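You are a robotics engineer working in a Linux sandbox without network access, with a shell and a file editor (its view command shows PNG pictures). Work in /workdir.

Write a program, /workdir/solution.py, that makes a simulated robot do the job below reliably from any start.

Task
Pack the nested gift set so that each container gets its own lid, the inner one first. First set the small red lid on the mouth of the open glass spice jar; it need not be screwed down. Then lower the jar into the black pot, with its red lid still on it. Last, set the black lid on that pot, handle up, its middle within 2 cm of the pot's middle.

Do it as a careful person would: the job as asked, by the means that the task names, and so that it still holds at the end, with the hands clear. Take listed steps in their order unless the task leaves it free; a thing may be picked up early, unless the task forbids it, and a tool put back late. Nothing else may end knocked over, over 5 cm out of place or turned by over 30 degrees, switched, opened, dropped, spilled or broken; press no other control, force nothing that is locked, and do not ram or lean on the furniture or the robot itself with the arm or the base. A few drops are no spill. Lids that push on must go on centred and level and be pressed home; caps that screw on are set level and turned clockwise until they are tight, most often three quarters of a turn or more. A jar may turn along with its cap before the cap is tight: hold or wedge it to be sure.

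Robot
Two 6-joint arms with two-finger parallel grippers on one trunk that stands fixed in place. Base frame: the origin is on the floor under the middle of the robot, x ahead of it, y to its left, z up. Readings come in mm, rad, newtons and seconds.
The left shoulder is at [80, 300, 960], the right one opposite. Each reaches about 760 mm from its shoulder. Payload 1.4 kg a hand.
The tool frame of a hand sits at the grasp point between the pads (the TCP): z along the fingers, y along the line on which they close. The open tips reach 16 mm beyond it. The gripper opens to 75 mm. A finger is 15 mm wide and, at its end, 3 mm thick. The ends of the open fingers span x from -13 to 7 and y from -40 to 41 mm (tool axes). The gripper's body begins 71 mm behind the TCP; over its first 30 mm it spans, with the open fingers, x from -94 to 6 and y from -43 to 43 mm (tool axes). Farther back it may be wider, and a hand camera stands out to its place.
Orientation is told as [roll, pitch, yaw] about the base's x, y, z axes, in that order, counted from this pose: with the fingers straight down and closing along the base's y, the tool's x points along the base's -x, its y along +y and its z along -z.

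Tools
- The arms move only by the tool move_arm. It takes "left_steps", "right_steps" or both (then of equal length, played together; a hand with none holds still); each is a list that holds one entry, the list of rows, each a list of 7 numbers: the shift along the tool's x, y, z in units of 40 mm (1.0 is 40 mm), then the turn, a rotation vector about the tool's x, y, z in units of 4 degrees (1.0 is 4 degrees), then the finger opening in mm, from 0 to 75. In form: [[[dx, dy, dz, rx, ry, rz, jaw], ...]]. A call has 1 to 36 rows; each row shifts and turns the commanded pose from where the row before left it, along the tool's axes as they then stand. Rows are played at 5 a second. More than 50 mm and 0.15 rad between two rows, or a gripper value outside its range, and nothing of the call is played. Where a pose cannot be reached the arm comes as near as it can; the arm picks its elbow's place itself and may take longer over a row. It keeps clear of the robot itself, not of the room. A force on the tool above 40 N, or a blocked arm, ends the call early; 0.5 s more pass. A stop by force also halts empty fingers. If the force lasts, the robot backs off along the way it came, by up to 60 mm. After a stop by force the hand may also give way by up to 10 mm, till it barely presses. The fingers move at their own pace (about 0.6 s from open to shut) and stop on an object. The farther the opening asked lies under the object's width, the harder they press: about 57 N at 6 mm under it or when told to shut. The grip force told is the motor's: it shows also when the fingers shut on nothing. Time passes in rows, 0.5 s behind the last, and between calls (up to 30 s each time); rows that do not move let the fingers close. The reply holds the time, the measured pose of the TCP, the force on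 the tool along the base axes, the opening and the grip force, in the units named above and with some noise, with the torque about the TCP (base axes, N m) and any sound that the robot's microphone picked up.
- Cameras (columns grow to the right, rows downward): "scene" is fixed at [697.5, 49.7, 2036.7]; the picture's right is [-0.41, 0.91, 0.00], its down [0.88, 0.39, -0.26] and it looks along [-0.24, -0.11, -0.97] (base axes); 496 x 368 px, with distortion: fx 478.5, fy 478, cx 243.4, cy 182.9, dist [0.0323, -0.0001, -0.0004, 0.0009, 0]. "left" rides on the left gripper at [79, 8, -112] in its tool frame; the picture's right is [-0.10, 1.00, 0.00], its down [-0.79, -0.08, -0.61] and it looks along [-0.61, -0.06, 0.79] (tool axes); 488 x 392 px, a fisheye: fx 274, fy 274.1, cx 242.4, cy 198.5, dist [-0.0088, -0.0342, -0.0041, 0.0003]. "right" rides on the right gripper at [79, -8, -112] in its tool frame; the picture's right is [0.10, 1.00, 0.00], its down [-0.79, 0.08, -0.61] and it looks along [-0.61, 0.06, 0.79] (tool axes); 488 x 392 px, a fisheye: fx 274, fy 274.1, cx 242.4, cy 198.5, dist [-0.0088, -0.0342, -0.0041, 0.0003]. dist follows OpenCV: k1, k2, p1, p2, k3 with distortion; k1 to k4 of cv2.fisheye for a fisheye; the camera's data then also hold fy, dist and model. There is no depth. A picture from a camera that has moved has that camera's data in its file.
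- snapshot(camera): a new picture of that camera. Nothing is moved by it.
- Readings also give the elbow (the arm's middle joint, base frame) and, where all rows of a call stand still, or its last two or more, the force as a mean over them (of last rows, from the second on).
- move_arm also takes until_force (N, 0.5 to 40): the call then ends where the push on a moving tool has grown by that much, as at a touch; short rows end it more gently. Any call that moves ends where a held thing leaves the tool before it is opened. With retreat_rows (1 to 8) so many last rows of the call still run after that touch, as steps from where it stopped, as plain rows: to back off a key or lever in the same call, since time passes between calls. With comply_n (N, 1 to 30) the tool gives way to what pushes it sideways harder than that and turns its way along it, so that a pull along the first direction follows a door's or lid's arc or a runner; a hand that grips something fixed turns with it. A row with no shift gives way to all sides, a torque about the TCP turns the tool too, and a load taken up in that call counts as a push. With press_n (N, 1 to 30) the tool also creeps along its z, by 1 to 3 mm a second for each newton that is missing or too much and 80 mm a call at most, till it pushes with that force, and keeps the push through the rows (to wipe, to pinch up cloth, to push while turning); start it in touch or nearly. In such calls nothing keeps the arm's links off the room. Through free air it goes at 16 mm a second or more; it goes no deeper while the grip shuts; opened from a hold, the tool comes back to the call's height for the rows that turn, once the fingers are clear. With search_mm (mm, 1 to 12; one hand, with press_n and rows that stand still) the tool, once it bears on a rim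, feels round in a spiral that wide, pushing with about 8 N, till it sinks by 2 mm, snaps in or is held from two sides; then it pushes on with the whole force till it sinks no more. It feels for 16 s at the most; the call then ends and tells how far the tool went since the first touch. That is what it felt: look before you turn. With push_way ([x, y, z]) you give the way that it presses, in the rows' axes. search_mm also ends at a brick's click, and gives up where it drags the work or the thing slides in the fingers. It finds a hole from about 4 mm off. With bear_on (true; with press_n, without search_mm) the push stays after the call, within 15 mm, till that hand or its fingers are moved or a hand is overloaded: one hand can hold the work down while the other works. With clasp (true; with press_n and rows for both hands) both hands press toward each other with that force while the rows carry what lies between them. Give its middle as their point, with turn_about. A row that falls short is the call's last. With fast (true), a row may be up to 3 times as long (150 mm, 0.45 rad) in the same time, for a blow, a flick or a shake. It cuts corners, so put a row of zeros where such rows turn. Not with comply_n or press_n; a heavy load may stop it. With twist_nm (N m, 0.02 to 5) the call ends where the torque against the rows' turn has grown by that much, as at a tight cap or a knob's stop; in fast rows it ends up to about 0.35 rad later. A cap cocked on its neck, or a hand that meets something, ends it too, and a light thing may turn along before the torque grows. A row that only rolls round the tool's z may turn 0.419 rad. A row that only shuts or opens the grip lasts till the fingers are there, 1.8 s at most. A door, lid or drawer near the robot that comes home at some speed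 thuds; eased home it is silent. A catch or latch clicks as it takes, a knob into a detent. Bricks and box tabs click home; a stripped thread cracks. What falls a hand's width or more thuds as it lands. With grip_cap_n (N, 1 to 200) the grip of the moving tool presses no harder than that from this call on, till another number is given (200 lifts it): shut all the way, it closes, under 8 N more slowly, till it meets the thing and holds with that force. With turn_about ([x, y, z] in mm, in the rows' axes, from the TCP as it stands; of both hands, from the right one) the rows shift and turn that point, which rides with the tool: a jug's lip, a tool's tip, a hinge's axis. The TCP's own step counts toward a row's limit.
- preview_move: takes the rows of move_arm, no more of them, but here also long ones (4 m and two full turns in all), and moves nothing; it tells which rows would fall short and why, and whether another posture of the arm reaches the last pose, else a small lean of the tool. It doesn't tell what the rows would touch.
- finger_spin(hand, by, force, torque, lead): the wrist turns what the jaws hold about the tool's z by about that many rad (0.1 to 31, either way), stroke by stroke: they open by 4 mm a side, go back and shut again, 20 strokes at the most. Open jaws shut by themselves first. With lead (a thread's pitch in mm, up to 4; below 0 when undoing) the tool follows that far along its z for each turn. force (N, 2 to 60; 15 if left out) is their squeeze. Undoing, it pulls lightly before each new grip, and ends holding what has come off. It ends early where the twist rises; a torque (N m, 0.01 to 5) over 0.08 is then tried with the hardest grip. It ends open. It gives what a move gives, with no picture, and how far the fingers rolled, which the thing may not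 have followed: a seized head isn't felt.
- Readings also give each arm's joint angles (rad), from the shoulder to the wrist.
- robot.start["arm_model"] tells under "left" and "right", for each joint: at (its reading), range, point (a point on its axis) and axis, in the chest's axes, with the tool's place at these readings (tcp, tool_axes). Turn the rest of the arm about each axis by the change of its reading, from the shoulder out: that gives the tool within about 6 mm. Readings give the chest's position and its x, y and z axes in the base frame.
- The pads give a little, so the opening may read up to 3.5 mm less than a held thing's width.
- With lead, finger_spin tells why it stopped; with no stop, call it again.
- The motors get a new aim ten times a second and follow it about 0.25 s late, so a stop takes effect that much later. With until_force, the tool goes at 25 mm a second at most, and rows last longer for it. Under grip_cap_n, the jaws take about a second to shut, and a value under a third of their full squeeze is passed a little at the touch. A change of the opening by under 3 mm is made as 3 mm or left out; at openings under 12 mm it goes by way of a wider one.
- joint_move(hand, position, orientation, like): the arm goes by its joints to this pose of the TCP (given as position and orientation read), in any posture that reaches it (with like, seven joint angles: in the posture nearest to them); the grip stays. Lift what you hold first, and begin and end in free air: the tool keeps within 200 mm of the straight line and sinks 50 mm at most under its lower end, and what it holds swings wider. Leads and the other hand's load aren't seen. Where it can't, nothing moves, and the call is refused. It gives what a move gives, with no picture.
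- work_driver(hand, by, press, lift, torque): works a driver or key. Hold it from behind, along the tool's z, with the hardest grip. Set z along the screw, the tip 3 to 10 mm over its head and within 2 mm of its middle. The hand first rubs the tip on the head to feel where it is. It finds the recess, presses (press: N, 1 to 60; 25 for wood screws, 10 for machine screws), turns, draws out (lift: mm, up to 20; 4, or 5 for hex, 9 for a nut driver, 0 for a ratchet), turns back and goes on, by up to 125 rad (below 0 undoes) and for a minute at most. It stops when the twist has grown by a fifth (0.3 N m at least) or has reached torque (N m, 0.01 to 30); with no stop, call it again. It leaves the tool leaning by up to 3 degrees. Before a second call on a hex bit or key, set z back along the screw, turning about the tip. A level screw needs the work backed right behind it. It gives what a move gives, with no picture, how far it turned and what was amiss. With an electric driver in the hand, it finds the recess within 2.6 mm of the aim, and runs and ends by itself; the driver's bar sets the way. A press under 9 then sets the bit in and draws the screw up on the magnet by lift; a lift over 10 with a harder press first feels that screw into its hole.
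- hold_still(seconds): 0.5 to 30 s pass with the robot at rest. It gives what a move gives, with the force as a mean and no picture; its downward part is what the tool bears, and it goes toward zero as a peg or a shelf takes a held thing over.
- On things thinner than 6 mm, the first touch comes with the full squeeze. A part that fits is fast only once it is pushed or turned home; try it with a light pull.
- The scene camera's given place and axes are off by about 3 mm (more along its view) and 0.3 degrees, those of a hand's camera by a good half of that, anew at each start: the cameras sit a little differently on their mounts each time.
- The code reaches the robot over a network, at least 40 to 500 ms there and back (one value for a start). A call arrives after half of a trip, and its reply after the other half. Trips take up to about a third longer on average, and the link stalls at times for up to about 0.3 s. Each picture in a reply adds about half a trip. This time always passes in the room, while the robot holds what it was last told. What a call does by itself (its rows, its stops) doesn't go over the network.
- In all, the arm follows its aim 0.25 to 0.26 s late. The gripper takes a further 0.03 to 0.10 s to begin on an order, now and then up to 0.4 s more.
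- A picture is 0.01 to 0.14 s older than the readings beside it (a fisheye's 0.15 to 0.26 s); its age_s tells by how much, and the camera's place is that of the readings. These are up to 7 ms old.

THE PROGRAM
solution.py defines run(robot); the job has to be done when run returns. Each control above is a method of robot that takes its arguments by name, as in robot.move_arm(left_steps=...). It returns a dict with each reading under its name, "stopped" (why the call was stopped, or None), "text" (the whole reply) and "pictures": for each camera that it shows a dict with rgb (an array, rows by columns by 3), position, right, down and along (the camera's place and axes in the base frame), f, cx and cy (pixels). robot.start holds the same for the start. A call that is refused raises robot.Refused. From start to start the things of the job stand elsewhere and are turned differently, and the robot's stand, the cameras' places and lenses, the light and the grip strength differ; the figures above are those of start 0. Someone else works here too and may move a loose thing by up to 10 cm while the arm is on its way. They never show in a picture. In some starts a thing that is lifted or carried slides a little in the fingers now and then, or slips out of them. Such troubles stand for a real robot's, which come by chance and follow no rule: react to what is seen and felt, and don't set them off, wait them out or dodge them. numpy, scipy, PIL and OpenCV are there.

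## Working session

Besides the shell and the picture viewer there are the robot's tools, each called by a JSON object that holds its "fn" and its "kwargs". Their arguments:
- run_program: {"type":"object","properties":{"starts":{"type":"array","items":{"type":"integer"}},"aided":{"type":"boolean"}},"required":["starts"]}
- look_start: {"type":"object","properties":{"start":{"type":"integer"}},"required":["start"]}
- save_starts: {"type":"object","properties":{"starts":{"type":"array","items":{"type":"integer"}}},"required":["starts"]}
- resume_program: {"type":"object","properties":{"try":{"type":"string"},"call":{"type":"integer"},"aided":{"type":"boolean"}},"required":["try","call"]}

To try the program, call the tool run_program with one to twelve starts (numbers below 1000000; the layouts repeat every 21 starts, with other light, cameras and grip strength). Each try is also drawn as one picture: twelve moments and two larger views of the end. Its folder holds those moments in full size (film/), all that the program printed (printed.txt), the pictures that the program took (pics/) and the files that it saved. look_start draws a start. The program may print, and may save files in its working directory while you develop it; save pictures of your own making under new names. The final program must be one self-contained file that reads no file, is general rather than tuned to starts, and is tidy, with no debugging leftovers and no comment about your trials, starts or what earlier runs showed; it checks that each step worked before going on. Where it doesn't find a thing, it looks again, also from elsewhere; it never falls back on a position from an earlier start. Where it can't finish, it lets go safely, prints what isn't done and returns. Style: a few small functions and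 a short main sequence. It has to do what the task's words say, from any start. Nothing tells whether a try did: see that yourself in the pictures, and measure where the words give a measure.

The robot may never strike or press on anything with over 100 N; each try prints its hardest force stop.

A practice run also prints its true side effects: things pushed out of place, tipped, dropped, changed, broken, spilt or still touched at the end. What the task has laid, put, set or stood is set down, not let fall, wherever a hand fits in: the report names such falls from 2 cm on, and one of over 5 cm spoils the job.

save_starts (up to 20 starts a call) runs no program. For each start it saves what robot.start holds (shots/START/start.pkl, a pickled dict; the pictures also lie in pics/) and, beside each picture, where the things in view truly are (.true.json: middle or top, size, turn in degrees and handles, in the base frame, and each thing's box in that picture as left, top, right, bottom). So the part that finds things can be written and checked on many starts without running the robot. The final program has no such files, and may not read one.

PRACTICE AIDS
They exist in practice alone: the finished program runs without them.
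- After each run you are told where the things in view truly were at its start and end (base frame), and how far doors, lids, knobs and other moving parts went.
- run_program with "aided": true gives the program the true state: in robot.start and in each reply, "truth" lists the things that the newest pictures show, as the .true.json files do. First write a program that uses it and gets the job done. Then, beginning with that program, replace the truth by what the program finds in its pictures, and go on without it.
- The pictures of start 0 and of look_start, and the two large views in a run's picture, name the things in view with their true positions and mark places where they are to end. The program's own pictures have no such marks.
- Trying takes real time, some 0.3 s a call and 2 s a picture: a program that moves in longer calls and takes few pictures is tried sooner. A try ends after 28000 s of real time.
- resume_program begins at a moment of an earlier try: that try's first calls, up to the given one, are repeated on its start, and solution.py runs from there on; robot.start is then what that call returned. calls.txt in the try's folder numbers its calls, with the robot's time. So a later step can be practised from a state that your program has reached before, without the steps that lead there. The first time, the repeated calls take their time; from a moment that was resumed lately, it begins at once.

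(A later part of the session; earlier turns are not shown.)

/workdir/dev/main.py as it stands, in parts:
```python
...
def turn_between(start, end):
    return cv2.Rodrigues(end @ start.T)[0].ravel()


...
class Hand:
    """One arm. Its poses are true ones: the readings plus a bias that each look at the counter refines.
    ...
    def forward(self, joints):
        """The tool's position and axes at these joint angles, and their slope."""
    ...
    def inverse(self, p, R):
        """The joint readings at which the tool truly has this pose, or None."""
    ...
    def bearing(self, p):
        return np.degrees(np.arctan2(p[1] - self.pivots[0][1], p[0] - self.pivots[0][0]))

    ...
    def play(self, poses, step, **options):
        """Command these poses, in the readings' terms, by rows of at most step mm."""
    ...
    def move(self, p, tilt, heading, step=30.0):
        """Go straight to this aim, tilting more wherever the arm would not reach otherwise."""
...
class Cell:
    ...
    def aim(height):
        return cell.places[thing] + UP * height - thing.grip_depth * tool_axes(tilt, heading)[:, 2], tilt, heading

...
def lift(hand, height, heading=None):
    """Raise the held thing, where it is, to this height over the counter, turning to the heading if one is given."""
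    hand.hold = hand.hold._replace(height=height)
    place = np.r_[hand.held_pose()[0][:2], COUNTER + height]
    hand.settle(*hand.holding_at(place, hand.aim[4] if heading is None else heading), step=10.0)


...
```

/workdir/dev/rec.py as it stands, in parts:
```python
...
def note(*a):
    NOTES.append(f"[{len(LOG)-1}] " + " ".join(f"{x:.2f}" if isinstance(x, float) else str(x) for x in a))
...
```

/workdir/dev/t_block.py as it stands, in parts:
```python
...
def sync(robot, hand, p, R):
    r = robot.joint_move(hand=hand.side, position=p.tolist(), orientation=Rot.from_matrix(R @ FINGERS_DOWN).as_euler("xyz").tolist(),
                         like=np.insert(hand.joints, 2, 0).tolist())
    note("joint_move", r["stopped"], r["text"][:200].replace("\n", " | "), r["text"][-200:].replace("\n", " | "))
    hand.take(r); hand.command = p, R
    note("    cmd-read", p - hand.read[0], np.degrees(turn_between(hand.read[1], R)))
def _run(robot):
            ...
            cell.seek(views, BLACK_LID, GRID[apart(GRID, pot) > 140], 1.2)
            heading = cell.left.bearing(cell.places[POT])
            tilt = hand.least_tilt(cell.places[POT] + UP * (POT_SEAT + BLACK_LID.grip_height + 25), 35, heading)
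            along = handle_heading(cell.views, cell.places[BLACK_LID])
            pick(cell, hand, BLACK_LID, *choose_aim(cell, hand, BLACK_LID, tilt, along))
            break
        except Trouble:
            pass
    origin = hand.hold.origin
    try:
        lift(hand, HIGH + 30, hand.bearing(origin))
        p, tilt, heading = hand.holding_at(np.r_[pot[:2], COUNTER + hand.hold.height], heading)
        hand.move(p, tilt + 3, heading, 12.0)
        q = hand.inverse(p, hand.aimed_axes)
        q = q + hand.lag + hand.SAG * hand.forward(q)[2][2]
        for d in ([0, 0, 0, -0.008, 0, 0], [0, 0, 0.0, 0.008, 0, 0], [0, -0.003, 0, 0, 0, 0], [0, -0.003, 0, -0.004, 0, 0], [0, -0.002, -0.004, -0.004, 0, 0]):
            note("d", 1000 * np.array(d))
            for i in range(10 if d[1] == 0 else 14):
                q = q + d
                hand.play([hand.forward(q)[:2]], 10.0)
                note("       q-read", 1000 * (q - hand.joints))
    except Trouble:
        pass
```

```bash
cd /workdir; for s in 219 135 215; do echo "#### $s"; cat runs/041_start$s/notes.txt | grep -v -E "look (left|right)|find the|fit the (pot|red)|park right" | cut -c1-200 | sed 's/clock: .*//' ; done; grep -h "park" runs/041_*/notes.txt | awk '{$1="";print}' | head -0
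```

```text
#### 219
[6]   park left [-0.5 -0.1  1.4] [-0.1 -0.5 -0.3]
[9]   fit the black lid 3 [553.8 265.7 913.9] moved [-1.2  0.7 -0.1] lean [0. 0.] q 0.98 | err [ 4.8 -4.2 -0.1] tilt 0
[9] == cover_pot
[9]   aim the black lid [67.7 21. ] bearing -3.98 (67.65625, np.int64(21)) -158.00
[15]   fit the black lid 3 [553.8 265.7 914.1] moved [ 0.  -0.1  0.1] lean [-0.  0.] q 0.90 | err [ 4.8 -4.3  0.1] tilt 0
[18]   settle left [ 551.3  264.7 1007.2] [67.7 21. ] miss [-1.2  0.1 -0.2] [0.  0.2 0. ] tilt 67.66 lag [-2.1  6.5 -7.7 -1.3 -2.  -1.4] 
[21]   fit the black lid 3 [554.4 265.8 914.3] moved [0.5 0.1 0.2] lean [0. 0.] q 0.92 | err [ 5.4 -4.2  0.3] tilt 0
[39]   sink left [551.8 264.8 977.4] [67.7 21. ] miss [-0.2 -0.  -1.3] [0.  0.2 0.1] tilt 67.66 lag [-2.8 -1.4 -7.7 18.  -3.3 -0.3] -1.27
[40]   grip left 0.00 -> 11.50
[43]   fit the black lid 3 [555.  264.9 914. ] moved [ 0.6 -0.8 -0.3] lean [-0.  0.] q 0.92 | err [ 5. -4.  0.] tilt 0
[48]   settle left [553.1 266.4 992.8] [67.7 21. ] miss [-0.6 -0.2 -2.2] [ 0.2  1.3 -0. ] tilt 67.75 lag [ -3.9 -12.4 -26.5  20.4  -4.2  -1.5] 
[51]   fit the black lid 3 [554.  268.  919.6] moved [ 0.3  2.3 -2.1] lean [ 2.3 -7.9] q 0.72 | err [ 6.4 -5.8 -5.7] tilt 1
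[51]   hold [57.2 -1.7 25.8] -> [64.3  0.3 30. ] 67.75 -> 65.89 w 11.50
[54]   settle left [ 552.8  267.8 1157.9] [65.9 -3.7] miss [-0.7  1.  -2.3] [-0.1  0.5 -0.1] tilt 65.89 lag [ -3.4   7.7 -18.3  -1.9  -3.7  -2.9] 
[56] STOP stopped in row 1 (left hand): the arm was blocked; the commanded pose is now the measured one 
[56] TROUBLE the left arm stopped short (stopped in row 1 (left hand): the arm was blocked; the commanded pose is now the measured one)
[59]   settle left [ 561.5  -67.2 1157.9] [ 65.9 -36.2] miss [-0.9  1.3  1.5] [0.5 0.5 0.1] tilt 68.53 lag [  0.3   8.9 -67.7  39.7  -0.5   0.8] 
[62]   settle left [ 569.1  -74.7 1157.9] [ 65.9 -36.3] miss [ 0.4  0.  -0.8] [ 0.3  0.5 -0.1] tilt 70.41 lag [  1.4  -0.7 -25.3   1.9  -2.4   1.4] 
[65]   fit the black lid 3 [ 574.8  -77.  1092.1] moved [0.3 1.1 5.6] lean [-2.1 -0.9] q 0.80 | err [ 4.5 -5.6  4. ] tilt 2
[65]   hold [64.3  0.3 30. ] -> [59.2  1.3 27.7] 65.89 -> 68.75 w 11.50
[67]   settle left [ 565.9  -73.6 1152.2] [ 68.7 -36.3] miss [ 1.8 -1.5 -1.2] [ 0.2  0.3 -0.2] tilt 69.41 lag [  1.4  -6.2 -50.9  24.3  -1.6   1.6] 
[73] STOP stopped in row 1 (left hand): the arm was blocked; the commanded pose is now the measured one 
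[73] TROUBLE the left arm stopped short (stopped in row 1 (left hand): the arm was blocked; the commanded pose is now the measured one)
[79]   settle left [ 558.4  -68.2 1152.2] [ 68.7 -36.3] miss [ 1.9 -1.9 -6.7] [1.2 1.5 0.1] tilt 68.75 lag [  0.8 -19.1 -61.4  -4.5  -1.1   0.8] 
[85]   settle left [ 565.9  -73.6 1152.2] [ 68.7 -36.3] miss [  1.1  -0.1 -12.4] [ 1.   1.2 -0.1] tilt 69.41 lag [ -1.8 -53.1  22.3 -67.9  -2.2   1.4] 
[88]   fit the black lid 3 [ 567.6  -76.2 1078.7] moved [-3.  -1.5  4.1] lean [-1.3  0.1] q 0.82 | err [ 1.7 -4.1  8.7] tilt 1
[88]   hold [59.2  1.3 27.7] -> [55.9 -1.7 24.7] 68.75 -> 66.73 w 11.50
[89]   settle left [ 570.7  -73.4 1148.1] [ 66.7 -36.3] miss [-2.2 -0.4  0.7] [ 0.  -0.  -0.1] tilt 69.28 lag [ -1.8 -53.1  22.3 -67.9  -2.2   1.4] 
[99] STOP stopped in row 1 (left hand): the arm was blocked; the commanded pose is now the measured one 
[99] TROUBLE the left arm stopped short (stopped in row 1 (left hand): the arm was blocked; the commanded pose is now the measured one)
[105]   settle left [ 566.3  -73.2 1148.1] [ 66.7 -36.6] miss [ -0.8  -0.2 -18.4] [ 2.8  3.6 -0.2] tilt 68.55 lag [   1.    31.4 -120.    44.9    1.7    0. ] 
[111]   settle left [ 570.7  -73.4 1148.1] [ 66.7 -36.3] miss [ -0.4  -0.3 -24.3] [3.3 4.2 0.1] tilt 69.28 lag [  -0.9   31.5 -120.    46.9   -1.1   -0.4] 
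[114]   fit the black lid 3 [ 573.9  -76.2 1053.8] moved [ 6.4 -2.6  7.1] lean [-1.2 -0.5] q 0.73 | err [ 5.2 -5.5 -0.2] tilt 1
[114]   hold [55.9 -1.7 24.7] -> [61.  -0.1 34.6] 66.73 -> 63.35 w 11.50
[120]   settle left [ 567.3  -73.  1157. ] [ 63.4 -36.3] miss [ -0.8   0.4 -16.7] [2.9 3.5 0.1] tilt 70.01 lag [   1.    35.  -120.    42.4    1.8    0.6] 
[133]   sink left [ 567.3  -73.  1106.9] [ 63.4 -36.3] miss [ 0.2  0.9 10.8] [0.4 0.1 0.1] tilt 65.85 lag [   1.1  -49.6  120.  -114.9   -4.8    5.5] 10.83
[135]   grip left 35.50 -> 35.60
[138] STOP None 
[138] TROUBLE the left arm stopped short (out of reach)
[141]   park left [ 3.9  0.1 -0.5] [-0.1 -0.6 -0.2]
[144]   fit the black lid 3 [776.2 106.7 914. ] moved [-3.8  1.7  0. ] lean [-0.  0.] q 0.28 | err [ 210.2  175.7 -136. ] tilt 3
[144]   fit the black lid 3 [ 572.9  -73.8 1050.1] moved [ 2.9 -3.8  4.1] lean [-4.1 -0.5] q 0.69 | err [ 4.4 -5.1  0. ] tilt 3
[144] cpu 13.34
#### 135
[6]   park left [ 1.3 -0.3 -0.3] [ 0.  -0.3 -0.4]
[9]   fit the black lid 3 [550.7 284.  914.1] moved [0.7 4.  0.1] lean [0. 0.] q 0.98 | err [ 1.7 14.   0.1] tilt 0
[9] == cover_pot
[9]   aim the black lid [65.5 18.1] bearing -1.87 (65.5078125, np.int64(21)) -158.00
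[15]   fit the black lid 3 [550.2 283.5 914.5] moved [-0.5 -0.5  0.3] lean [-0.1 -0. ] q 0.85 | err [ 1.2 13.5  0.5] tilt 0
[18]   settle left [ 547.6  282.7 1007.7] [65.5 18.1] miss [-1.1 -0.7 -0.4] [-0.   0.2  0.2] tilt 65.51 lag [ -2.7   8.7 -12.1   0.7  -3.1  -2.1] 
[21]   fit the black lid 3 [550.7 283.3 914.7] moved [ 0.5 -0.3  0.2] lean [0. 0.] q 0.90 | err [ 1.7 13.3  0.7] tilt 0
[39]   sink left [548.1 282.4 977.9] [65.5 18.1] miss [ 0.1 -0.4  0.5] [ 0.  -0.1 -0.1] tilt 65.51 lag [  1.3   0.3 -12.   22.1   3.7   0.3] 0.48
[40]   grip left 0.00 -> 11.70
[43]   fit the black lid 3 [550.8 283.  914.6] moved [ 0.1 -0.3 -0. ] lean [0. 0.] q 0.87 | err [ 1.8 13.   0.6] tilt 0
[47]   settle left [549.  282.8 994.4] [65.6 18.1] miss [-0.9 -0.2 -2.2] [0.4 1.5 0.1] tilt 65.56 lag [  0.2  -8.8 -32.1  32.    0.8  -0.3] 
[50]   fit the black lid 3 [548.6 285.8 921.5] moved [-0.4  2.5 -3. ] lean [ 0.6 -5.1] q 0.80 | err [ 1.9 12.7 -3.7] tilt 2
[50]   hold [57.  -0.6 28.6] -> [63.1  1.8 32.1] 65.56 -> 63.18 w 11.70
[53]   settle left [ 548.4  284.  1157.8] [63.2 -1.7] miss [-2.7  0.1 -1.2] [0.  0.7 0.1] tilt 63.18 lag [ -3.4  13.  -27.8   6.5  -4.9  -3.7] 
[55]   settle left [ 562.   -59.1 1157.8] [ 63.2 -35.4] miss [ 1.4  1.1 -1.5] [0.4 0.4 0.4] tilt 69.47 lag [  0.1  12.6 -15.5  -7.1  -4.3  -3.9] 
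[58]   fit the black lid 3 [ 567.6  -60.6 1091.9] moved [-2.8  0.   6.1] lean [-3.6  0.6] q 0.75 | err [ 0.4 11.8  4.8] tilt 2
[58]   hold [63.1  1.8 32.1] -> [58.3  0.3 27.7] 63.18 -> 65.63 w 11.70
[59]   settle left [ 562.   -57.2 1151.6] [ 65.6 -35.4] miss [ 1.6 -0.3  0.6] [-0.  -0.3  0.1] tilt 67.92 lag [  0.1  12.6 -15.5  -7.1  -4.3  -3.9] 
[61] STOP stopped in row 1 (left hand): the arm was blocked; the commanded pose is now the measured one 
[61] TROUBLE the left arm stopped short (stopped in row 1 (left hand): the arm was blocked; the commanded pose is now the measured one)
[67]   settle left [ 559.6  -54.5 1151.6] [ 65.6 -35.3] miss [ 1.  -0.4 -6.2] [ 1.1  1.5 -0.1] tilt 67.53 lag [ -0.1 -18.6 -62.2  -6.4   4.3   0.2] 
[68]   settle left [ 562.   -57.2 1151.6] [ 65.6 -35.4] miss [-1.5  1.8  1. ] [ 0.7  1.  -0.1] tilt 67.92 lag [ -0.1 -18.6 -62.2  -6.4   4.3   0.2] 
[71]   fit the black lid 3 [ 560.1  -58.  1088. ] moved [-2.5 -1.4  2. ] lean [-1.1 -0. ] q 0.67 | err [-0.6 12.   5. ] tilt 1
[71]   hold [58.3  0.3 27.7] -> [58.8 -2.3 26.6] 65.63 -> 65.88 w 11.70
[74]   settle left [ 564.3  -55.7 1151.5] [ 65.9 -35.4] miss [-0.3  0.   2.5] [0.3 0.4 0. ] tilt 68.14 lag [ -1.4 -28.4 -44.6 -27.2   3.6  -0.8] 
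[77] STOP stopped in row 1 (left hand): the arm was blocked; the commanded pose is now the measured one 
[77] TROUBLE the left arm stopped short (stopped in row 1 (left hand): the arm was blocked; the commanded pose is now the measured one)
[82]   settle left [ 553.7  -49.2 1151.5] [ 65.9 -35.5] miss [ 0.   0.2 -1.4] [0.7 0.8 0. ] tilt 65.88 lag [ -0.    6.9 -87.5  33.8  -0.3   0. ] 
[85]   settle left [ 564.3  -55.7 1151.5] [ 65.9 -35.4] miss [-1.1  0.5  1.7] [ 0.4  0.6 -0.1] tilt 68.14 lag [  0.1  -6.  -40.3  -7.8   0.1   0.2] 
[88]   fit the black lid 3 [ 561.6  -59.3 1086.3] moved [-1.8 -1.1  3.6] lean [1.4 1.8] q 0.74 | err [ 0.5 12.8  2.3] tilt 0
[88]   hold [58.8 -2.3 26.6] -> [61.4 -4.2 26.7] 65.88 -> 67.55 w 11.70
[91] STOP stopped in row 1 (left hand): the arm was blocked; the commanded pose is now the measured one 
[91] TROUBLE the left arm stopped short (stopped in row 1 (left hand): the arm was blocked; the commanded pose is now the measured one)
[93]   settle left [ 553.4  -46.8 1153.9] [ 67.6 -35.5] miss [ 0.4  0.2 -2.8] [0.8 1.  0.1] tilt 67.55 lag [ -0.8   5.9 -73.9  47.   -0.5   0.3] 
[95]   settle left [ 564.6  -53.5 1153.9] [ 67.6 -35.4] miss [ 0.1  0.5 -1.2] [0.4 0.6 0.2] tilt 68.25 lag [ -1.2   8.7 -62.8  31.3  -1.1  -0.2] 
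[98]   fit the black lid 3 [ 563.4  -57.6 1085.6] moved [ 0.2 -0.4  1.8] lean [1.2 1.4] q 0.78 | err [ 1.1 12.2  2.6] tilt 0
[98]   hold [61.4 -4.2 26.7] -> [61.4 -4.4 27.1] 67.55 -> 67.69 w 11.70
[99]   settle left [ 564.3  -53.1 1154.1] [ 67.7 -35.4] miss [-0.   0.2 -2.3] [0.6 0.9 0.1] tilt 68.39 lag [ -1.2   8.7 -62.8  31.3  -1.1  -0.2] 
[105] STOP stopped in row 1 (left hand): the arm was blocked; the commanded pose is now the measured one 
[105] TROUBLE the left arm stopped short (stopped in row 1 (left hand): the arm was blocked; the commanded pose is now the measured one)
[105] TROUBLE the black lid doesn't get down onto the pot
[105] == let_go left
[106]   fit the black lid 1 [ 563.2  -54.  1045.5] moved [3.8 3.  5.8] lean [ 4.8 -1.6] q 0.35 | err [ 5.2 12.  -4.7] tilt 2
[106]   hold [61.4 -4.4 27.1] -> [64.7  0.2 30.1] 67.69 -> 70.56 w 11.70
[112]   settle left [ 557.6  -50.2 1158. ] [ 70.6 -35.5] miss [ 2.6 -0.5 -7.6] [1.7 2.  0. ] tilt 70.56 lag [  0.8 -20.4 -68.4 -22.6   1.4  -1.2] 
[116]   settle left [ 544.  283. 1158.] [70.6 -2. ] miss [-1.3 -0.   1. ] [ 1.7  0.5 -0.5] tilt 70.56 lag [ -15.1  -60.7   71.  -120.   -17.1   35.9] 
[119]   settle left [ 544.4  280.7 1017.7] [70.6 18.1] miss [-0.8  1.1  1.7] [ 0.2 -0.8 -0.1] tilt 70.56 lag [  8.2  10.   -9.1 -97.5   9.6  50.6] 
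[143]   sink left [544.4 280.7 976.7] [70.6 18.1] miss [ 1.9  0.1 12.3] [-0.4 -1.4  0.1] tilt 70.56 lag [ 12.1  12.2 -44.4 -24.8   8.4  56.7] 12.34
[145]   grip left 35.70 -> 35.90
[150]   park left [ 2.1 -0.  -1.7] [ 0.  -1.   0.4]
[153]   fit the black lid 3 [536.4 288.5 914.1] moved [-3.6 -1.5  0.1] lean [-0.  0.] q 0.95 | err [ 1.4 14.5  0.1] tilt 0
[153] == cover_pot
[153]   aim the black lid [65.9 18.6] bearing -1.39 (65.9375, np.int64(18)) -162.00
[159]   fit the black lid 3 [536.1 288.  914.4] moved [-0.3 -0.5  0.3] lean [-0.1  0. ] q 0.88 | err [ 1.1 14.   0.4] tilt 0
[162]   settle left [ 533.5  287.1 1007.6] [65.9 18.6] miss [-0.3 -0.6  0.9] [-0.1  0.4 -0.2] tilt 65.94 lag [ -1.6  12.1 -18.9   0.2   0.3  -1.2] 
[165]   fit the black lid 3 [536.3 287.8 914.6] moved [ 0.2 -0.2  0.2] lean [0. 0.] q 0.88 | err [ 1.3 13.9  0.6] tilt 0
[183]   sink left [533.7 287.  977.8] [65.9 18.6] miss [ 0.4 -0.1  1. ] [ 0.  -0.1  0. ] tilt 65.94 lag [  0.8   8.4 -15.5   2.8   8.9   2. ] 0.95
[184]   grip left 0.00 -> 11.70
[187]   fit the black lid 3 [536.7 286.7 914.5] moved [ 0.4 -1.2 -0. ] lean [0. 0.] q 0.88 | err [ 1.7 12.7  0.5] tilt 0
[191]   settle left [535.4 288.5 994.5] [66.  18.6] miss [-0.8 -0.6 -2.8] [0.4 1.2 0.1] tilt 66.02 lag [ -1.9  -3.  -30.5  12.5   6.1   2.4] 
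[194]   fit the black lid 3 [534.8 288.1 921.1] moved [-1.2 -0.3 -2.6] lean [ 0.9 -6.5] q 0.78 | err [ 1.3 10.2 -3.2] tilt 2
[194]   hold [57.5 -0.8 28.4] -> [64.  -0.8 30.1] 66.02 -> 63.72 w 11.70
[198]   settle left [ 536.2  288.9 1157.7] [63.7 -1.4] miss [-0.8  0.9 -1.3] [-0.   0.4 -0.1] tilt 63.72 lag [ -2.9   8.2   4.2 -29.2   0.7  -1.6] 
[202]   settle left [ 564.4  -57.8 1157.7] [ 63.7 -35.4] miss [ 0.9  0.1 -0.6] [ 0.1 -0.1  0.2] tilt 69.88 lag [ -2.5  24.8 -39.4  -8.7  -2.6  -5.5] 
[205]   fit the black lid 3 [ 570.7  -61.8 1089.2] moved [0.7 0.1 2.5] lean [-0.5  3. ] q 0.85 | err [ 1.4 13.   1.1] tilt 3
[205]   hold [64.  -0.8 30.1] -> [61.5 -0.3 29.6] 63.72 -> 67.78 w 11.70
[209]   settle left [ 559.6  -55.  1155.1] [ 67.8 -35.4] miss [ 0.2 -0.2 -2.1] [ 0.3  0.4 -0.1] tilt 68.47 lag [ -1.    9.4 -39.4   1.7  -2.4  -4.8] 
[222] STOP stopped in row 1 (left hand): the arm was blocked; the commanded pose is now the measured one 
[222] TROUBLE the left arm stopped short (stopped in row 1 (left hand): the arm was blocked; the commanded pose is now the measured one)
[228]   settle left [ 557.   -53.8 1155.1] [ 67.8 -35.5] miss [ -1.    1.3 -20.3] [ 3.   4.  -0.1] tilt 67.78 lag [   0.9   41.2 -120.    46.6    1.3   -0.4] 
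[234]   settle left [ 559.6  -55.  1155.1] [ 67.8 -35.4] miss [  0.1   0.6 -30.5] [ 3.7  4.9 -0.1] tilt 68.47 lag [   0.6   36.2 -120.    53.4    1.1   -0.2] 
[237]   fit the black lid 3 [ 561.2  -57.9 1053.5] moved [ 3.4 -4.8  3. ] lean [-0.5 -1.7] q 0.81 | err [-0.1 11.  -0.5] tilt 0
[237]   hold [61.5 -0.3 29.6] -> [61.5 -2.2 35.9] 67.78 -> 62.87 w 11.70
[243]   settle left [ 560.9  -53.6 1158.1] [ 62.9 -35.4] miss [ -0.6   0.1 -25.1] [3.4 4.5 0. ] tilt 68.81 lag [  -0.2   39.1 -120.    50.2   -0.2   -0.5] 
[252]   sink left [ 560.9  -53.6 1108.2] [ 62.9 -35.4] miss [0.3 0.2 7.7] [ 1.2  1.6 -0. ] tilt 66.26 lag [  -0.4  -50.8  120.  -109.9   -0.6   -0.4] 7.74
[254]   grip left 35.70 -> 35.50
[259]   park left [ 4.2  0.1 -3.5] [-0.1 -0.3  0.1]
[262]   fit the black lid 3 [670.2  35.  914. ] moved [ 0.2 -0.  -0. ] lean [ 0. -0.] q 0.21 | err [ 110.2  104.  -132. ] tilt 0
[262]   fit the black lid 3 [ 560.3  -57.5 1046.9] moved [0.3 2.5 0.9] lean [0.3 0. ] q 0.92 | err [ 0.5 11.5  0.9] tilt 0
[262] cpu 23.74
#### 215
[6]   park left [ 0.3 -0.   0.5] [-0.1 -0.4 -0. ]
[9]   fit the black lid 3 [667.3 269.4 914. ] moved [ 2.3  4.4 -0. ] lean [0. 0.] q 0.98 | err [-0.7 -0.5 -0. ] tilt 0
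[9] == cover_pot
[9]   aim the black lid [ 52.6 -12.9] bearing -2.90 (52.6171875, np.int64(168)) -16.00
[15]   fit the black lid 3 [666.8 269.3 913.9] moved [-0.5 -0.1 -0. ] lean [-0.  0.] q 0.84 | err [-1.3 -0.7 -0.1] tilt 0
[18]   settle left [ 664.4  269.9 1007.8] [ 52.6 -12.9] miss [-0.6  1.1  2.4] [ 0.2 -0.5  0. ] tilt 52.62 lag [ 1.7  5.7 -1.5 -1.3  0.9  2.1] 
[21]   fit the black lid 3 [667.3 269.2 914.3] moved [ 0.5 -0.1  0.4] lean [-0.  0.] q 0.75 | err [-0.8 -0.7  0.3] tilt 0
[31]   sink left [664.9 269.8 978.2] [ 52.6 -12.9] miss [-0.1  0.1  0.3] [-0.   0.3  0.1] tilt 52.62 lag [  1.4 -14.4  45.3 -48.1   0.1  -1.9] 0.26
[32]   grip left 0.00 -> 11.60
[35]   fit the black lid 3 [666.9 268.7 914.5] moved [-0.4 -0.5  0.2] lean [-0. -0.] q 0.62 | err [-1.1 -0.3  0.5] tilt 0
[38]   settle left [665.7 270.2 990.5] [ 52.2 -12.9] miss [-1.1  0.2  0.5] [ 0.2 -0.4  0.2] tilt 52.18 lag [  1.6 -11.7   6.1  -9.1  -0.9  -1.7] 
[41]   fit the black lid 3 [666.  268.8 929.4] moved [-0.4  0.1  4.3] lean [-0.1 -0.5] q 0.67 | err [-1.1 -0.5  0.4] tilt 0
[41]   hold [46.1 -0.7 38.6] -> [46.1 -0.7 38.1] 52.18 -> 52.28 w 11.60
[43]   settle left [ 664.1  269.6 1146.7] [52.3 -3. ] miss [-0.1  0.3 -1.7] [ 0.4  0.4 -0.1] tilt 63.48 lag [  3.2   0.7 -36.1  12.5   1.8   0.7] 
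[45]   settle left [ 496.9  -26.9 1146.7] [ 52.3 -36.9] miss [ 1.  -0.4 -2.5] [0.2 0.1 0.2] tilt 54.05 lag [ 2.5 -6.6 -7.9 -8.  -0.8  1.5] 
[48]   fit the black lid 3 [ 499.3  -29.1 1084.5] moved [-1.   0.8  3.9] lean [-2.3  1.7] q 0.82 | err [-1.1 -0.1  2.4] tilt 1
[48]   hold [46.1 -0.7 38.1] -> [46.8 -0.7 37.1] 52.28 -> 50.96 w 11.60
[49]   settle left [ 498.9  -28.5 1146.8] [ 51.  -36.9] miss [ 0.5 -1.  -0.7] [0.2 0.  0.2] tilt 54.62 lag [ 2.5 -6.6 -7.9 -8.  -0.8  1.5] 
[71]   sink left [ 498.9  -28.5 1096.7] [ 51.  -36.9] miss [-1.1  1.2 13.1] [-0.4 -0.5  0.1] tilt 50.96 lag [ -0.3   2.9 -18.5  -2.4  -1.9  -1.9] 13.11
[73]   grip left 35.60 -> 35.60
[77]   park left [-0.7  0.9  0.8] [-0.2 -0.4 -0.2]
[80]   fit the black lid 3 [713.7  78.  914. ] moved [ 3.7 -7.   0. ] lean [-0.  0.] q 0.22 | err [ 214.7  106.  -132. ] tilt 0
[80]   fit the black lid 3 [ 497.6  -28.7 1046.1] moved [2.6 1.3 0.1] lean [-0.6  0.3] q 0.98 | err [-1.8 -0.6  0.1] tilt 0
[80] cpu 11.34
```

```bash
cd /workdir; python - <<'E'
s=open('dev/t_block.py').read()
i=s.index('    origin = hand.hold.origin')
s=s[:i]+'''    origin = hand.hold.origin
    Hand.play = _play
    lift(hand, 110, hand.bearing(origin))
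    hand.move(hand.aim[:3], 74, hand.aim[4], 10.0)
    q0 = hand.inverse(hand.aim[:3], hand.aimed_axes)
    q0 = q0 + hand.lag + hand.SAG * hand.forward(q0)[2][2]
    W = np.array([0, 0, 0, 1.0, 0, 0])
    for mode in ("plain", "plain", "comply", "pulse", "big", "until"):
        note("mode", mode)
        sync(robot, hand, *hand.forward(q0 + 0.06 * W)[:2])
        q = q0 + 0.05 * W
        try:
            for i in range(26):
                q = q - (0.004 if mode != "big" else 0.012) * W
                before = hand.joints
                if mode == "pulse":
                    hand.play([hand.forward(q - 0.035 * W)[:2], hand.forward(q)[:2]], 30.0)
                else:
                    hand.play([hand.forward(q)[:2]], 30.0, **{"comply": dict(comply_n=30), "until": dict(until_force=39)}.get(mode, {}))
                note("       q-read", (1000 * (q - hand.joints))[1:4], "moved", (1000 * (hand.joints - before))[1:4])
                if mode == "big" and i > 12: break
        except Trouble:
            pass
'''
open('dev/t_block.py','w').write(s)
E
cat dev/main.py dev/rec.py dev/t_block.py > solution.py
```

```text
(no output)
```

{"fn": "run_program", "kwargs": {"starts": [219,135], "aided": true}}

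```text
start 219: the program ran to its end; ended at 260 s after 190 calls; force stops 0; side effects: black pot lid is still touched; picture: runs/042_start219/film.png
truly, at the start (base frame, mm): lid middle [510.0, -270.0, 923.0], turned -90.0 degrees; paprika jar middle [605.0, -333.0, 964.0], turned 151.0 degrees; black pot middle [563.0, -70.0, 983.0], turned -167.0 degrees; black pot lid middle [549.0, 270.0, 949.0], turned -158.0 degrees
truly, at the end (base frame, mm): lid middle [510.0, -270.0, 923.0], turned -90.0 degrees; paprika jar middle [605.0, -333.0, 964.0], turned 151.0 degrees; black pot middle [563.0, -70.0, 983.0], turned -167.0 degrees; black pot lid middle [558.0, 270.0, 1072.0], turned 176.0 degrees; serving platter middle [750.0, 605.0, 928.0], turned 0.0 degrees

start 135: the program ran to its end; ended at 203 s after 199 calls; force stops 0; side effects: black pot lid is still touched; picture: runs/042_start135/film.png
truly, at the start (base frame, mm): lid middle [510.0, -270.0, 923.0], turned -90.0 degrees; paprika jar middle [605.0, -333.0, 964.0], turned 151.0 degrees; black pot middle [563.0, -70.0, 983.0], turned -167.0 degrees; black pot lid middle [549.0, 270.0, 949.0], turned -158.0 degrees
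truly, at the end (base frame, mm): lid middle [510.0, -270.0, 923.0], turned -90.0 degrees; paprika jar middle [605.0, -333.0, 964.0], turned 151.0 degrees; black pot middle [563.0, -70.0, 983.0], turned -167.0 degrees; black pot lid middle [557.0, 269.0, 1074.0], turned 178.0 degrees; serving platter middle [750.0, 605.0, 928.0], turned 0.0 degrees
```

```bash
cd /workdir; for s in 219 135; do echo "### $s"; sed -n '/mode plain/,$p' runs/042_start$s/notes.txt | grep -E "mode|q-read|STOP" | sed 's/clock: .*//; s/q-read//; s/; the comm.*//' | tr -s ' ' | awk '{printf "%s%s", $0, (/mode|STOP/ || ++n%3==0 ? "\n" : " | ")}'; done
```

```text
### 219
[50] mode plain
[52] [ -40.2 -20.9 -105.1] moved [0. 0. 0.] | [53] [ -40.2 -20.9 -109.1] moved [0. 0. 0.] | [54] [ -40.2 -22.9 -106.1] moved [ 0. 2. -7.]
[55] [ -40.2 -22.9 -110.1] moved [0. 0. 0.] | [56] [ -40.2 -22.9 -112.1] moved [ 0. 0. -2.] | [57] [ -40.2 -22.9 -116.1] moved [0. 0. 0.]
[58] [ -38.2 -22.9 -112.1] moved [-2. 0. -8.] | [59] [ -38.2 -22.9 -116.1] moved [0. 0. 0.] | [60] [ -40.2 -22.9 -108.1] moved [ 2. 0. -12.]
[61] [ -38.2 -22.9 -112.1] moved [-2. 0. 0.] | [62] [ -38.2 -22.9 -116.1] moved [0. 0. 0.] | [63] [ -38.2 -22.9 -111.1] moved [ 0. 0. -9.]
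[64] [ -38.2 -22.9 -115.1] moved [0. 0. 0.] | [65] [ -38.2 -22.9 -110.1] moved [ 0. 0. -9.] | [66] [ -38.2 -22.9 -114.1] moved [0. 0. 0.]
[67] [ -38.2 -22.9 -118.1] moved [0. 0. 0.] | [68] [ -38.2 -22.9 -117.1] moved [ 0. 0. -5.] | [69] [ -38.2 -22.9 -117.1] moved [ 0. 0. -4.]
[70] [ -38.2 -22.9 -120.1] moved [ 0. 0. -1.] | [71] [ -38.2 -22.9 -120.1] moved [ 0. 0. -4.] | [72] [ -38.2 -22.9 -124.1] moved [0. 0. 0.]
[73] [ -38.2 -22.9 -128.1] moved [0. 0. 0.] | [74] [ -38.2 -22.9 -120.1] moved [ 0. 0. -12.] | [75] [ -38.2 -22.9 -120.1] moved [ 0. 0. -4.]
[76] [ -38.2 -20.9 -124.1] moved [ 0. -2. 0.] | [77] [ -38.2 -20.9 -128.1] moved [0. 0. 0.] | [77] mode plain
[79] [ -36.2 -22.9 -109.1] moved [ 0. 0. -5.]
[80] [ -36.2 -22.9 -113.1] moved [0. 0. 0.] | [81] [ -38.2 -22.9 -115.1] moved [ 2. 0. -2.] | [82] [ -36.2 -22.9 -119.1] moved [-2. 0. 0.]
[83] [ -36.2 -22.9 -107.1] moved [ 0. 0. -16.] | [84] [ -36.2 -22.9 -111.1] moved [0. 0. 0.] | [85] [ -36.2 -22.9 -110.1] moved [ 0. 0. -5.]
[86] [ -36.2 -22.9 -116.1] moved [0. 0. 2.] | [87] [ -36.2 -22.9 -118.1] moved [ 0. 0. -2.] | [88] [ -36.2 -22.9 -110.1] moved [ 0. 0. -12.]
[89] [ -36.2 -22.9 -114.1] moved [0. 0. 0.] | [90] [ -36.2 -22.9 -118.1] moved [0. 0. 0.] | [91] [ -36.2 -22.9 -110.1] moved [ 0. 0. -12.]
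[92] [ -36.2 -22.9 -114.1] moved [0. 0. 0.] | [93] [ -36.2 -22.9 -118.1] moved [0. 0. 0.] | [94] [ -36.2 -22.9 -122.1] moved [0. 0. 0.]
[95] [ -36.2 -22.9 -117.1] moved [ 0. 0. -9.] | [96] [ -36.2 -22.9 -121.1] moved [0. 0. 0.] | [97] [ -36.2 -22.9 -118.1] moved [ 0. 0. -7.]
[98] [ -36.2 -20.9 -122.1] moved [ 0. -2. 0.] | [99] [ -36.2 -20.9 -117.1] moved [ 0. 0. -9.] | [100] [ -36.2 -20.9 -121.1] moved [0. 0. 0.]
[101] [ -36.2 -20.9 -116.1] moved [ 0. 0. -9.] | [102] [ -36.2 -20.9 -120.1] moved [0. 0. 0.] | [103] [ -36.2 -20.9 -121.1] moved [ 0. 0. -3.]
[104] [ -36.2 -20.9 -125.1] moved [0. 0. 0.] | [104] mode comply
[106] [ -36.2 -20.9 -112.1] moved [1. 0. 0.] | [107] [ -36.2 -20.9 -107.1] moved [ 0. 0. -9.]
[108] [ -36.2 -20.9 -111.1] moved [0. 0. 0.] | [109] [ -35.2 -20.9 -108.1] moved [-1. 0. -7.] | [110] [ -35.2 -20.9 -114.1] moved [0. 0. 2.]
[111] [ -35.2 -20.9 -111.1] moved [ 0. 0. -7.] | [112] [ -35.2 -20.9 -115.1] moved [0. 0. 0.] | [113] [ -35.2 -22.9 -116.1] moved [ 0. 2. -3.]
[114] [ -35.2 -20.9 -120.1] moved [ 0. -2. 0.] | [115] [ -35.2 -22.9 -113.1] moved [ 0. 2. -11.] | [116] [ -35.2 -20.9 -116.1] moved [ 0. -2. -1.]
[117] [ -35.2 -22.9 -120.1] moved [0. 2. 0.] | [118] [ -35.2 -22.9 -111.1] moved [ 0. 0. -13.] | [119] [ -35.2 -22.9 -115.1] moved [0. 0. 0.]
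[120] [ -35.2 -22.9 -119.1] moved [0. 0. 0.] | [121] [ -35.2 -22.9 -113.1] moved [ 0. 0. -10.] | [122] [ -35.2 -22.9 -117.1] moved [0. 0. 0.]
[123] [ -35.2 -20.9 -121.1] moved [ 0. -2. 0.] | [124] [ -35.2 -22.9 -113.1] moved [ 0. 2. -12.] | [125] [ -35.2 -20.9 -117.1] moved [ 0. -2. 0.]
[126] [ -35.2 -22.9 -121.1] moved [0. 2. 0.] | [127] [ -35.2 -22.9 -116.1] moved [ 0. 0. -9.] | [128] [ -35.2 -20.9 -120.1] moved [ 0. -2. 0.]
[129] [ -35.2 -22.9 -117.1] moved [ 0. 2. -7.] | [130] [ -35.2 -22.9 -121.1] moved [0. 0. 0.] | [131] [ -35.2 -22.9 -118.1] moved [ 0. 0. -7.]
[131] mode pulse
[133] [-33.2 -22.9 -96.1] moved [ -2. 2. -14.] | [134] [ -33.2 -24.9 -100.1] moved [0. 2. 0.] | [135] [-33.2 -25.9 -92.1] moved [ 0. 1. -12.]
[136] [-35.2 -25.9 -95.1] moved [ 2. 0. -1.] | [137] [-33.2 -25.9 -97.1] moved [-2. 0. -2.] | [138] [-33.2 -25.9 -94.1] moved [ 0. 0. -7.]
[139] [-33.2 -27.9 -98.1] moved [0. 2. 0.] | [140] [-33.2 -27.9 -93.1] moved [ 0. 0. -9.] | [141] [-33.2 -27.9 -94.1] moved [ 0. 0. -3.]
[142] [-33.2 -27.9 -98.1] moved [0. 0. 0.] | [143] [-33.2 -27.9 -93.1] moved [ 0. 0. -9.] | [144] [-33.2 -27.9 -99.1] moved [0. 0. 2.]
[145] [-33.2 -27.9 -99.1] moved [ 0. 0. -4.] | [146] [ -33.2 -27.9 -103.1] moved [0. 0. 0.] | [147] [-33.2 -27.9 -98.1] moved [ 0. 0. -9.]
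[148] [-33.2 -27.9 -95.1] moved [ 0. 0. -7.] | [149] [-31.2 -29.9 -96.1] moved [-2. 2. -3.] | [150] [-33.2 -29.9 -89.1] moved [ 2. 0. -11.]
[151] [ -33.2 -29.9 -100.1] moved [0. 0. 7.] | [152] [ -33.2 -29.9 -101.1] moved [ 0. 0. -3.] | [153] [-31.2 -29.9 -98.1] moved [-2. 0. -7.]
[154] [ -33.2 -29.9 -100.1] moved [ 2. 0. -2.] | [155] [-33.2 -29.9 -95.1] moved [ 0. 0. -9.] | [156] [ -31.2 -29.9 -101.1] moved [-2. 0. 2.]
[157] [ -31.2 -29.9 -103.1] moved [ 0. 0. -2.] | [158] [ -31.2 -29.9 -100.1] moved [ 0. 0. -7.] | [158] mode big
[160] [ -31.2 -29.9 -111.1] moved [-2. 0. -6.]
[161] [ -31.2 -29.9 -111.1] moved [ 0. 0. -12.] | [162] [ -31.2 -29.9 -115.1] moved [ 0. 0. -8.] | [163] STOP stopped in row 1 (left hand): the arm was blocked
[163] mode until
[165] [ -42.2 -34.9 -107.1] moved [ -3. -7. -12.]
[166] [ -43.2 -32.9 -111.1] moved [ 1. -2. 0.] | [167] [ -42.2 -32.9 -104.1] moved [ -1. 0. -11.] | [168] [ -42.2 -32.9 -108.1] moved [0. 0. 0.]
[169] [ -42.2 -31.9 -112.1] moved [ 0. -1. 0.] | [170] [ -42.2 -31.9 -106.1] moved [ 0. 0. -10.] | [171] [ -42.2 -31.9 -110.1] moved [0. 0. 0.]
[172] [ -42.2 -31.9 -114.1] moved [0. 0. 0.] | [173] [ -40.2 -31.9 -108.1] moved [ -2. 0. -10.] | [174] [ -40.2 -31.9 -113.1] moved [0. 0. 1.]
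[175] [ -40.2 -31.9 -116.1] moved [ 0. 0. -1.] | [176] [ -40.2 -29.9 -111.1] moved [ 0. -2. -9.] | [177] [ -40.2 -29.9 -115.1] moved [0. 0. 0.]
[178] [ -40.2 -29.9 -103.1] moved [ 0. 0. -16.] | [179] [ -40.2 -29.9 -109.1] moved [0. 0. 2.] | [180] [ -40.2 -29.9 -111.1] moved [ 0. 0. -2.]
[181] [ -40.2 -29.9 -115.1] moved [0. 0. 0.] | [182] [ -40.2 -29.9 -109.1] moved [ 0. 0. -10.] | [183] [ -40.2 -29.9 -113.1] moved [0. 0. 0.]
[184] [ -40.2 -29.9 -118.1] moved [0. 0. 1.] | [185] [ -38.2 -29.9 -115.1] moved [-2. 0. -7.] | [186] [ -40.2 -27.9 -119.1] moved [ 2. -2. 0.]
[187] [ -40.2 -27.9 -118.1] moved [ 0. 0. -5.] | [188] [ -40.2 -27.9 -122.1] moved [0. 0. 0.] | [189] [ -40.2 -25.9 -117.1] moved [ 0. -2. -9.]
[190] [ -40.2 -25.9 -121.1] moved [0. 0. 0.] | ### 135
[54] mode plain
[56] [ -41.5 -21.8 -107.8] moved [0. 0. 0.] | [57] [ -41.5 -21.8 -111.8] moved [0. 0. 0.] | [58] [ -41.5 -21.8 -110.8] moved [ 0. 0. -5.]
[59] [ -39.5 -21.8 -105.8] moved [-2. 0. -9.] | [60] [ -39.5 -21.8 -109.8] moved [0. 0. 0.] | [61] [ -39.5 -21.8 -113.8] moved [0. 0. 0.]
[62] [ -39.5 -21.8 -112.8] moved [ 0. 0. -5.] | [63] [ -39.5 -21.8 -114.8] moved [ 0. 0. -2.] | [64] [ -39.5 -21.8 -118.8] moved [0. 0. 0.]
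[65] [ -39.5 -21.8 -107.8] moved [ 0. 0. -15.] | [66] [ -39.5 -21.8 -112.8] moved [0. 0. 1.] | [67] [ -39.5 -21.8 -109.8] moved [ 0. 0. -7.]
[68] [ -39.5 -21.8 -113.8] moved [0. 0. 0.] | [69] [ -39.5 -21.8 -114.8] moved [ 0. 0. -3.] | [70] [ -39.5 -21.8 -120.8] moved [0. 0. 2.]
[71] [ -37.5 -21.8 -117.8] moved [-2. 0. -7.] | [72] [ -39.5 -21.8 -115.8] moved [ 2. 0. -6.] | [73] [ -39.5 -21.8 -119.8] moved [0. 0. 0.]
[74] [ -39.5 -21.8 -113.8] moved [ 0. 0. -10.] | [75] [ -39.5 -21.8 -117.8] moved [0. 0. 0.] | [76] [ -39.5 -21.8 -121.8] moved [0. 0. 0.]
[77] [ -37.5 -23.8 -116.8] moved [-2. 2. -9.] | [78] [ -39.5 -21.8 -120.8] moved [ 2. -2. 0.] | [79] [ -37.5 -21.8 -119.8] moved [-2. 0. -5.]
[80] [ -39.5 -21.8 -123.8] moved [2. 0. 0.] | [81] [ -39.5 -21.8 -118.8] moved [ 0. 0. -9.] | [81] mode plain
[83] [ -37.5 -23.8 -106.8] moved [ 0. 0. -3.]
[84] [ -37.5 -23.8 -110.8] moved [0. 0. 0.] | [85] [ -37.5 -25.8 -103.8] moved [ 0. 2. -11.] | [86] [ -37.5 -25.8 -107.8] moved [0. 0. 0.]
[87] [ -37.5 -25.8 -111.8] moved [0. 0. 0.] | [88] [ -37.5 -25.8 -110.8] moved [ 0. 0. -5.] | [89] [ -37.5 -25.8 -110.8] moved [ 0. 0. -4.]
[90] [ -37.5 -25.8 -114.8] moved [0. 0. 0.] | [91] [ -37.5 -25.8 -118.8] moved [0. 0. 0.] | [92] [ -37.5 -25.8 -112.8] moved [ 0. 0. -10.]
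[93] [ -37.5 -25.8 -114.8] moved [ 0. 0. -2.] | [94] [ -37.5 -25.8 -118.8] moved [0. 0. 0.] | [95] [ -37.5 -25.8 -112.8] moved [ 0. 0. -10.]
[96] [ -37.5 -25.8 -116.8] moved [0. 0. 0.] | [97] [ -37.5 -25.8 -120.8] moved [0. 0. 0.] | [98] [ -37.5 -25.8 -113.8] moved [ 0. 0. -11.]
[99] [ -37.5 -25.8 -117.8] moved [0. 0. 0.] | [100] [ -37.5 -25.8 -121.8] moved [0. 0. 0.] | [101] [ -35.5 -25.8 -113.8] moved [ -2. 0. -12.]
[102] [ -35.5 -25.8 -115.8] moved [ 0. 0. -2.] | [103] [ -37.5 -25.8 -119.8] moved [2. 0. 0.] | [104] [ -37.5 -25.8 -118.8] moved [ 0. 0. -5.]
[105] [ -35.5 -23.8 -122.8] moved [-2. -2. 0.] | [106] [ -35.5 -23.8 -122.8] moved [ 0. 0. -4.] | [107] [ -35.5 -23.8 -126.8] moved [0. 0. 0.]
[108] STOP stopped in row 1 (left hand): the arm was blocked
[108] mode comply
[110] [ -39.5 -39.8 -111.8] moved [ -7. 0. -14.] | [111] [ -39.5 -34.8 -115.8] moved [ 0. -5. 0.] | [112] [ -39.5 -34.8 -112.8] moved [ 0. 0. -7.]
[113] [ -39.5 -32.8 -116.8] moved [ 0. -2. 0.] | [114] [ -39.5 -32.8 -120.8] moved [0. 0. 0.] | [115] [ -39.5 -32.8 -106.8] moved [ 0. 0. -18.]
[116] [ -39.5 -32.8 -110.8] moved [0. 0. 0.] | [117] [ -39.5 -32.8 -109.8] moved [ 0. 0. -5.] | [118] [ -39.5 -32.8 -113.8] moved [0. 0. 0.]
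[119] [ -39.5 -32.8 -115.8] moved [ 0. 0. -2.] | [120] [ -39.5 -32.8 -118.8] moved [ 0. 0. -1.] | [121] [ -39.5 -30.8 -104.8] moved [ 0. -2. -18.]
[122] [ -39.5 -30.8 -110.8] moved [0. 0. 2.] | [123] [ -39.5 -30.8 -109.8] moved [ 0. 0. -5.] | [124] [ -39.5 -30.8 -111.8] moved [ 0. 0. -2.]
[125] [ -39.5 -30.8 -110.8] moved [ 0. 0. -5.] | [126] [ -39.5 -30.8 -115.8] moved [0. 0. 1.] | [127] [ -39.5 -30.8 -118.8] moved [ 0. 0. -1.]
[128] [ -37.5 -30.8 -120.8] moved [-2. 0. -2.] | [129] [ -37.5 -28.8 -122.8] moved [ 0. -2. -2.] | [130] [ -37.5 -28.8 -109.8] moved [ 0. 0. -17.]
[131] [ -39.5 -28.8 -113.8] moved [2. 0. 0.] | [132] [ -39.5 -28.8 -117.8] moved [0. 0. 0.] | [133] [ -37.5 -28.8 -119.8] moved [-2. 0. -2.]
[134] [ -37.5 -28.8 -123.8] moved [0. 0. 0.] | [135] [ -37.5 -27.8 -127.8] moved [ 0. -1. 0.] | [135] mode pulse
[137] [-37.5 -27.8 -95.8] moved [ 0. -1. -16.]
[138] [-37.5 -27.8 -92.8] moved [ 0. 0. -7.] | [139] [-37.5 -28.8 -91.8] moved [ 0. 1. -5.] | [140] [-37.5 -27.8 -95.8] moved [ 0. -1. 0.]
[141] [-37.5 -28.8 -92.8] moved [ 0. 1. -7.] | [142] [-35.5 -27.8 -91.8] moved [-2. -1. -5.] | [143] [ -35.5 -27.8 -100.8] moved [0. 0. 5.]
[144] [-35.5 -28.8 -95.8] moved [ 0. 1. -9.] | [145] [-35.5 -27.8 -99.8] moved [ 0. -1. 0.] | [146] [ -35.5 -27.8 -100.8] moved [ 0. 0. -3.]
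[147] [-35.5 -27.8 -98.8] moved [ 0. 0. -6.] | [148] [ -35.5 -27.8 -102.8] moved [0. 0. 0.] | [149] [ -35.5 -27.8 -103.8] moved [ 0. 0. -3.]
[150] [ -35.5 -27.8 -100.8] moved [ 0. 0. -7.] | [151] [-34.5 -27.8 -95.8] moved [-1. 0. -9.] | [152] [ -34.5 -27.8 -103.8] moved [0. 0. 4.]
[153] [ -34.5 -27.8 -100.8] moved [ 0. 0. -7.] | [154] [ -34.5 -27.8 -100.8] moved [ 0. 0. -4.] | [155] [ -34.5 -27.8 -111.8] moved [0. 0. 7.]
[156] [ -34.5 -27.8 -110.8] moved [ 0. 0. -5.] | [157] [ -34.5 -27.8 -104.8] moved [ 0. 0. -10.] | [158] [ -34.5 -27.8 -106.8] moved [ 0. 0. -2.]
[159] [ -34.5 -27.8 -101.8] moved [ 0. 0. -9.] | [160] [ -34.5 -27.8 -112.8] moved [0. 0. 7.] | [161] [ -32.5 -27.8 -107.8] moved [-2. 0. -9.]
[162] [ -32.5 -27.8 -106.8] moved [ 0. 0. -5.] | [162] mode big
[164] [ -32.5 -27.8 -105.8] moved [ 0. 0. -10.] | [165] [ -32.5 -27.8 -110.8] moved [ 0. 0. -7.]
[166] [ -32.5 -27.8 -118.8] moved [ 0. 0. -4.] | [167] [ -32.5 -27.8 -123.8] moved [ 0. 0. -7.] | [168] [ -32.5 -27.8 -121.8] moved [ 0. 0. -14.]
[169] [ -32.5 -27.8 -118.8] moved [ 0. 0. -15.] | [170] [ -32.5 -27.8 -116.8] moved [ 0. 0. -14.] | [171] [ -32.5 -27.8 -122.8] moved [ 0. 0. -6.]
[172] STOP stopped in row 1 (left hand): the arm was blocked
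[172] mode until
[174] [ -44.5 -39.8 -109.8] moved [ 0. -7. -9.] | [175] [ -42.5 -37.8 -108.8] moved [-2. -2. -5.] | [176] [ -42.5 -35.8 -112.8] moved [ 0. -2. 0.]
[177] [ -42.5 -35.8 -107.8] moved [ 0. 0. -9.] | [178] [ -42.5 -35.8 -111.8] moved [0. 0. 0.] | [179] [ -42.5 -27.8 -112.8] moved [ 0. -8. -3.]
[180] [ -42.5 -27.8 -116.8] moved [0. 0. 0.] | [181] [ -42.5 -27.8 -114.8] moved [ 0. 0. -6.] | [182] [ -42.5 -27.8 -117.8] moved [ 0. 0. -1.]
[183] [ -42.5 -27.8 -119.8] moved [ 0. 0. -2.] | [184] [ -42.5 -27.8 -119.8] moved [ 0. 0. -4.] | [185] [ -42.5 -25.8 -122.8] moved [ 0. -2. -1.]
[186] [ -42.5 -27.8 -113.8] moved [ 0. 2. -13.] | [187] [ -42.5 -27.8 -116.8] moved [ 0. 0. -1.] | [188] [ -42.5 -25.8 -118.8] moved [ 0. -2. -2.]
[189] [ -41.5 -25.8 -115.8] moved [-1. 0. -7.] | [190] [ -41.5 -25.8 -115.8] moved [ 0. 0. -4.] | [191] [ -42.5 -25.8 -119.8] moved [1. 0. 0.]
[192] [ -42.5 -25.8 -123.8] moved [0. 0. 0.] | [193] [ -41.5 -25.8 -110.8] moved [ -1. 0. -17.] | [194] [ -41.5 -25.8 -114.8] moved [0. 0. 0.]
[195] [ -41.5 -25.8 -114.8] moved [ 0. 0. -4.] | [196] [ -41.5 -25.8 -120.8] moved [0. 0. 2.] | [197] [ -41.5 -25.8 -122.8] moved [ 0. 0. -2.]
[198] [ -41.5 -25.8 -111.8] moved [ 0. 0. -15.] | [199] [ -41.5 -25.8 -115.8] moved [0. 0. 0.] | 
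```

```bash
cd /workdir; python - <<'E'
s=open('dev/t_block.py').read()
i=s.index('    for mode in (')
s=s[:i]+'''    S = np.array([0, 1.0, 0, 0, 0, 0]); E = np.array([0, 0, 1.0, 0, 0, 0])
    for mode, d, opts in (("wrist20", 0.02 * W, {}), ("wrist35", 0.035 * W, {}), ("until20", 0.02 * W, dict(until_force=39)), ("until35", 0.035 * W, dict(until_force=39)),
                          ("comply35", 0.035 * W, dict(comply_n=30)), ("fast35", 0.035 * W, dict(fast=True)),
                          ("shoulder20", 0.02 * S, {}), ("shoulder40", 0.04 * S, {}), ("elbow30", 0.03 * E, {}), ("wrist60", 0.06 * W, {})):
        note("mode", mode)
        q = q0 + 0.10 * W + 0.02 * S
        sync(robot, hand, *hand.forward(q)[:2])
        try:
            for i in range(6 if d[3] else 4):
                q = q - d
                before, r0 = hand.joints, hand.read
                c = hand.forward(q)
                note("   ask", (1000 * (q - before))[1:4], float(np.linalg.norm(c[0] - r0[0])), float(np.linalg.norm(turn_between(r0[1], c[1])) * 1000))
                hand.play([c[:2]], 45.0, **opts)
                note("       q-read", (1000 * (q - hand.joints))[1:4], float(np.linalg.norm(c[0] - hand.read[0])), float(np.linalg.norm(turn_between(hand.read[1], c[1])) * 1000))
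        except Trouble:
            pass
'''
open('dev/t_block.py','w').write(s)
E
cat dev/main.py dev/rec.py dev/t_block.py > solution.py
```

```text
(no output)
```

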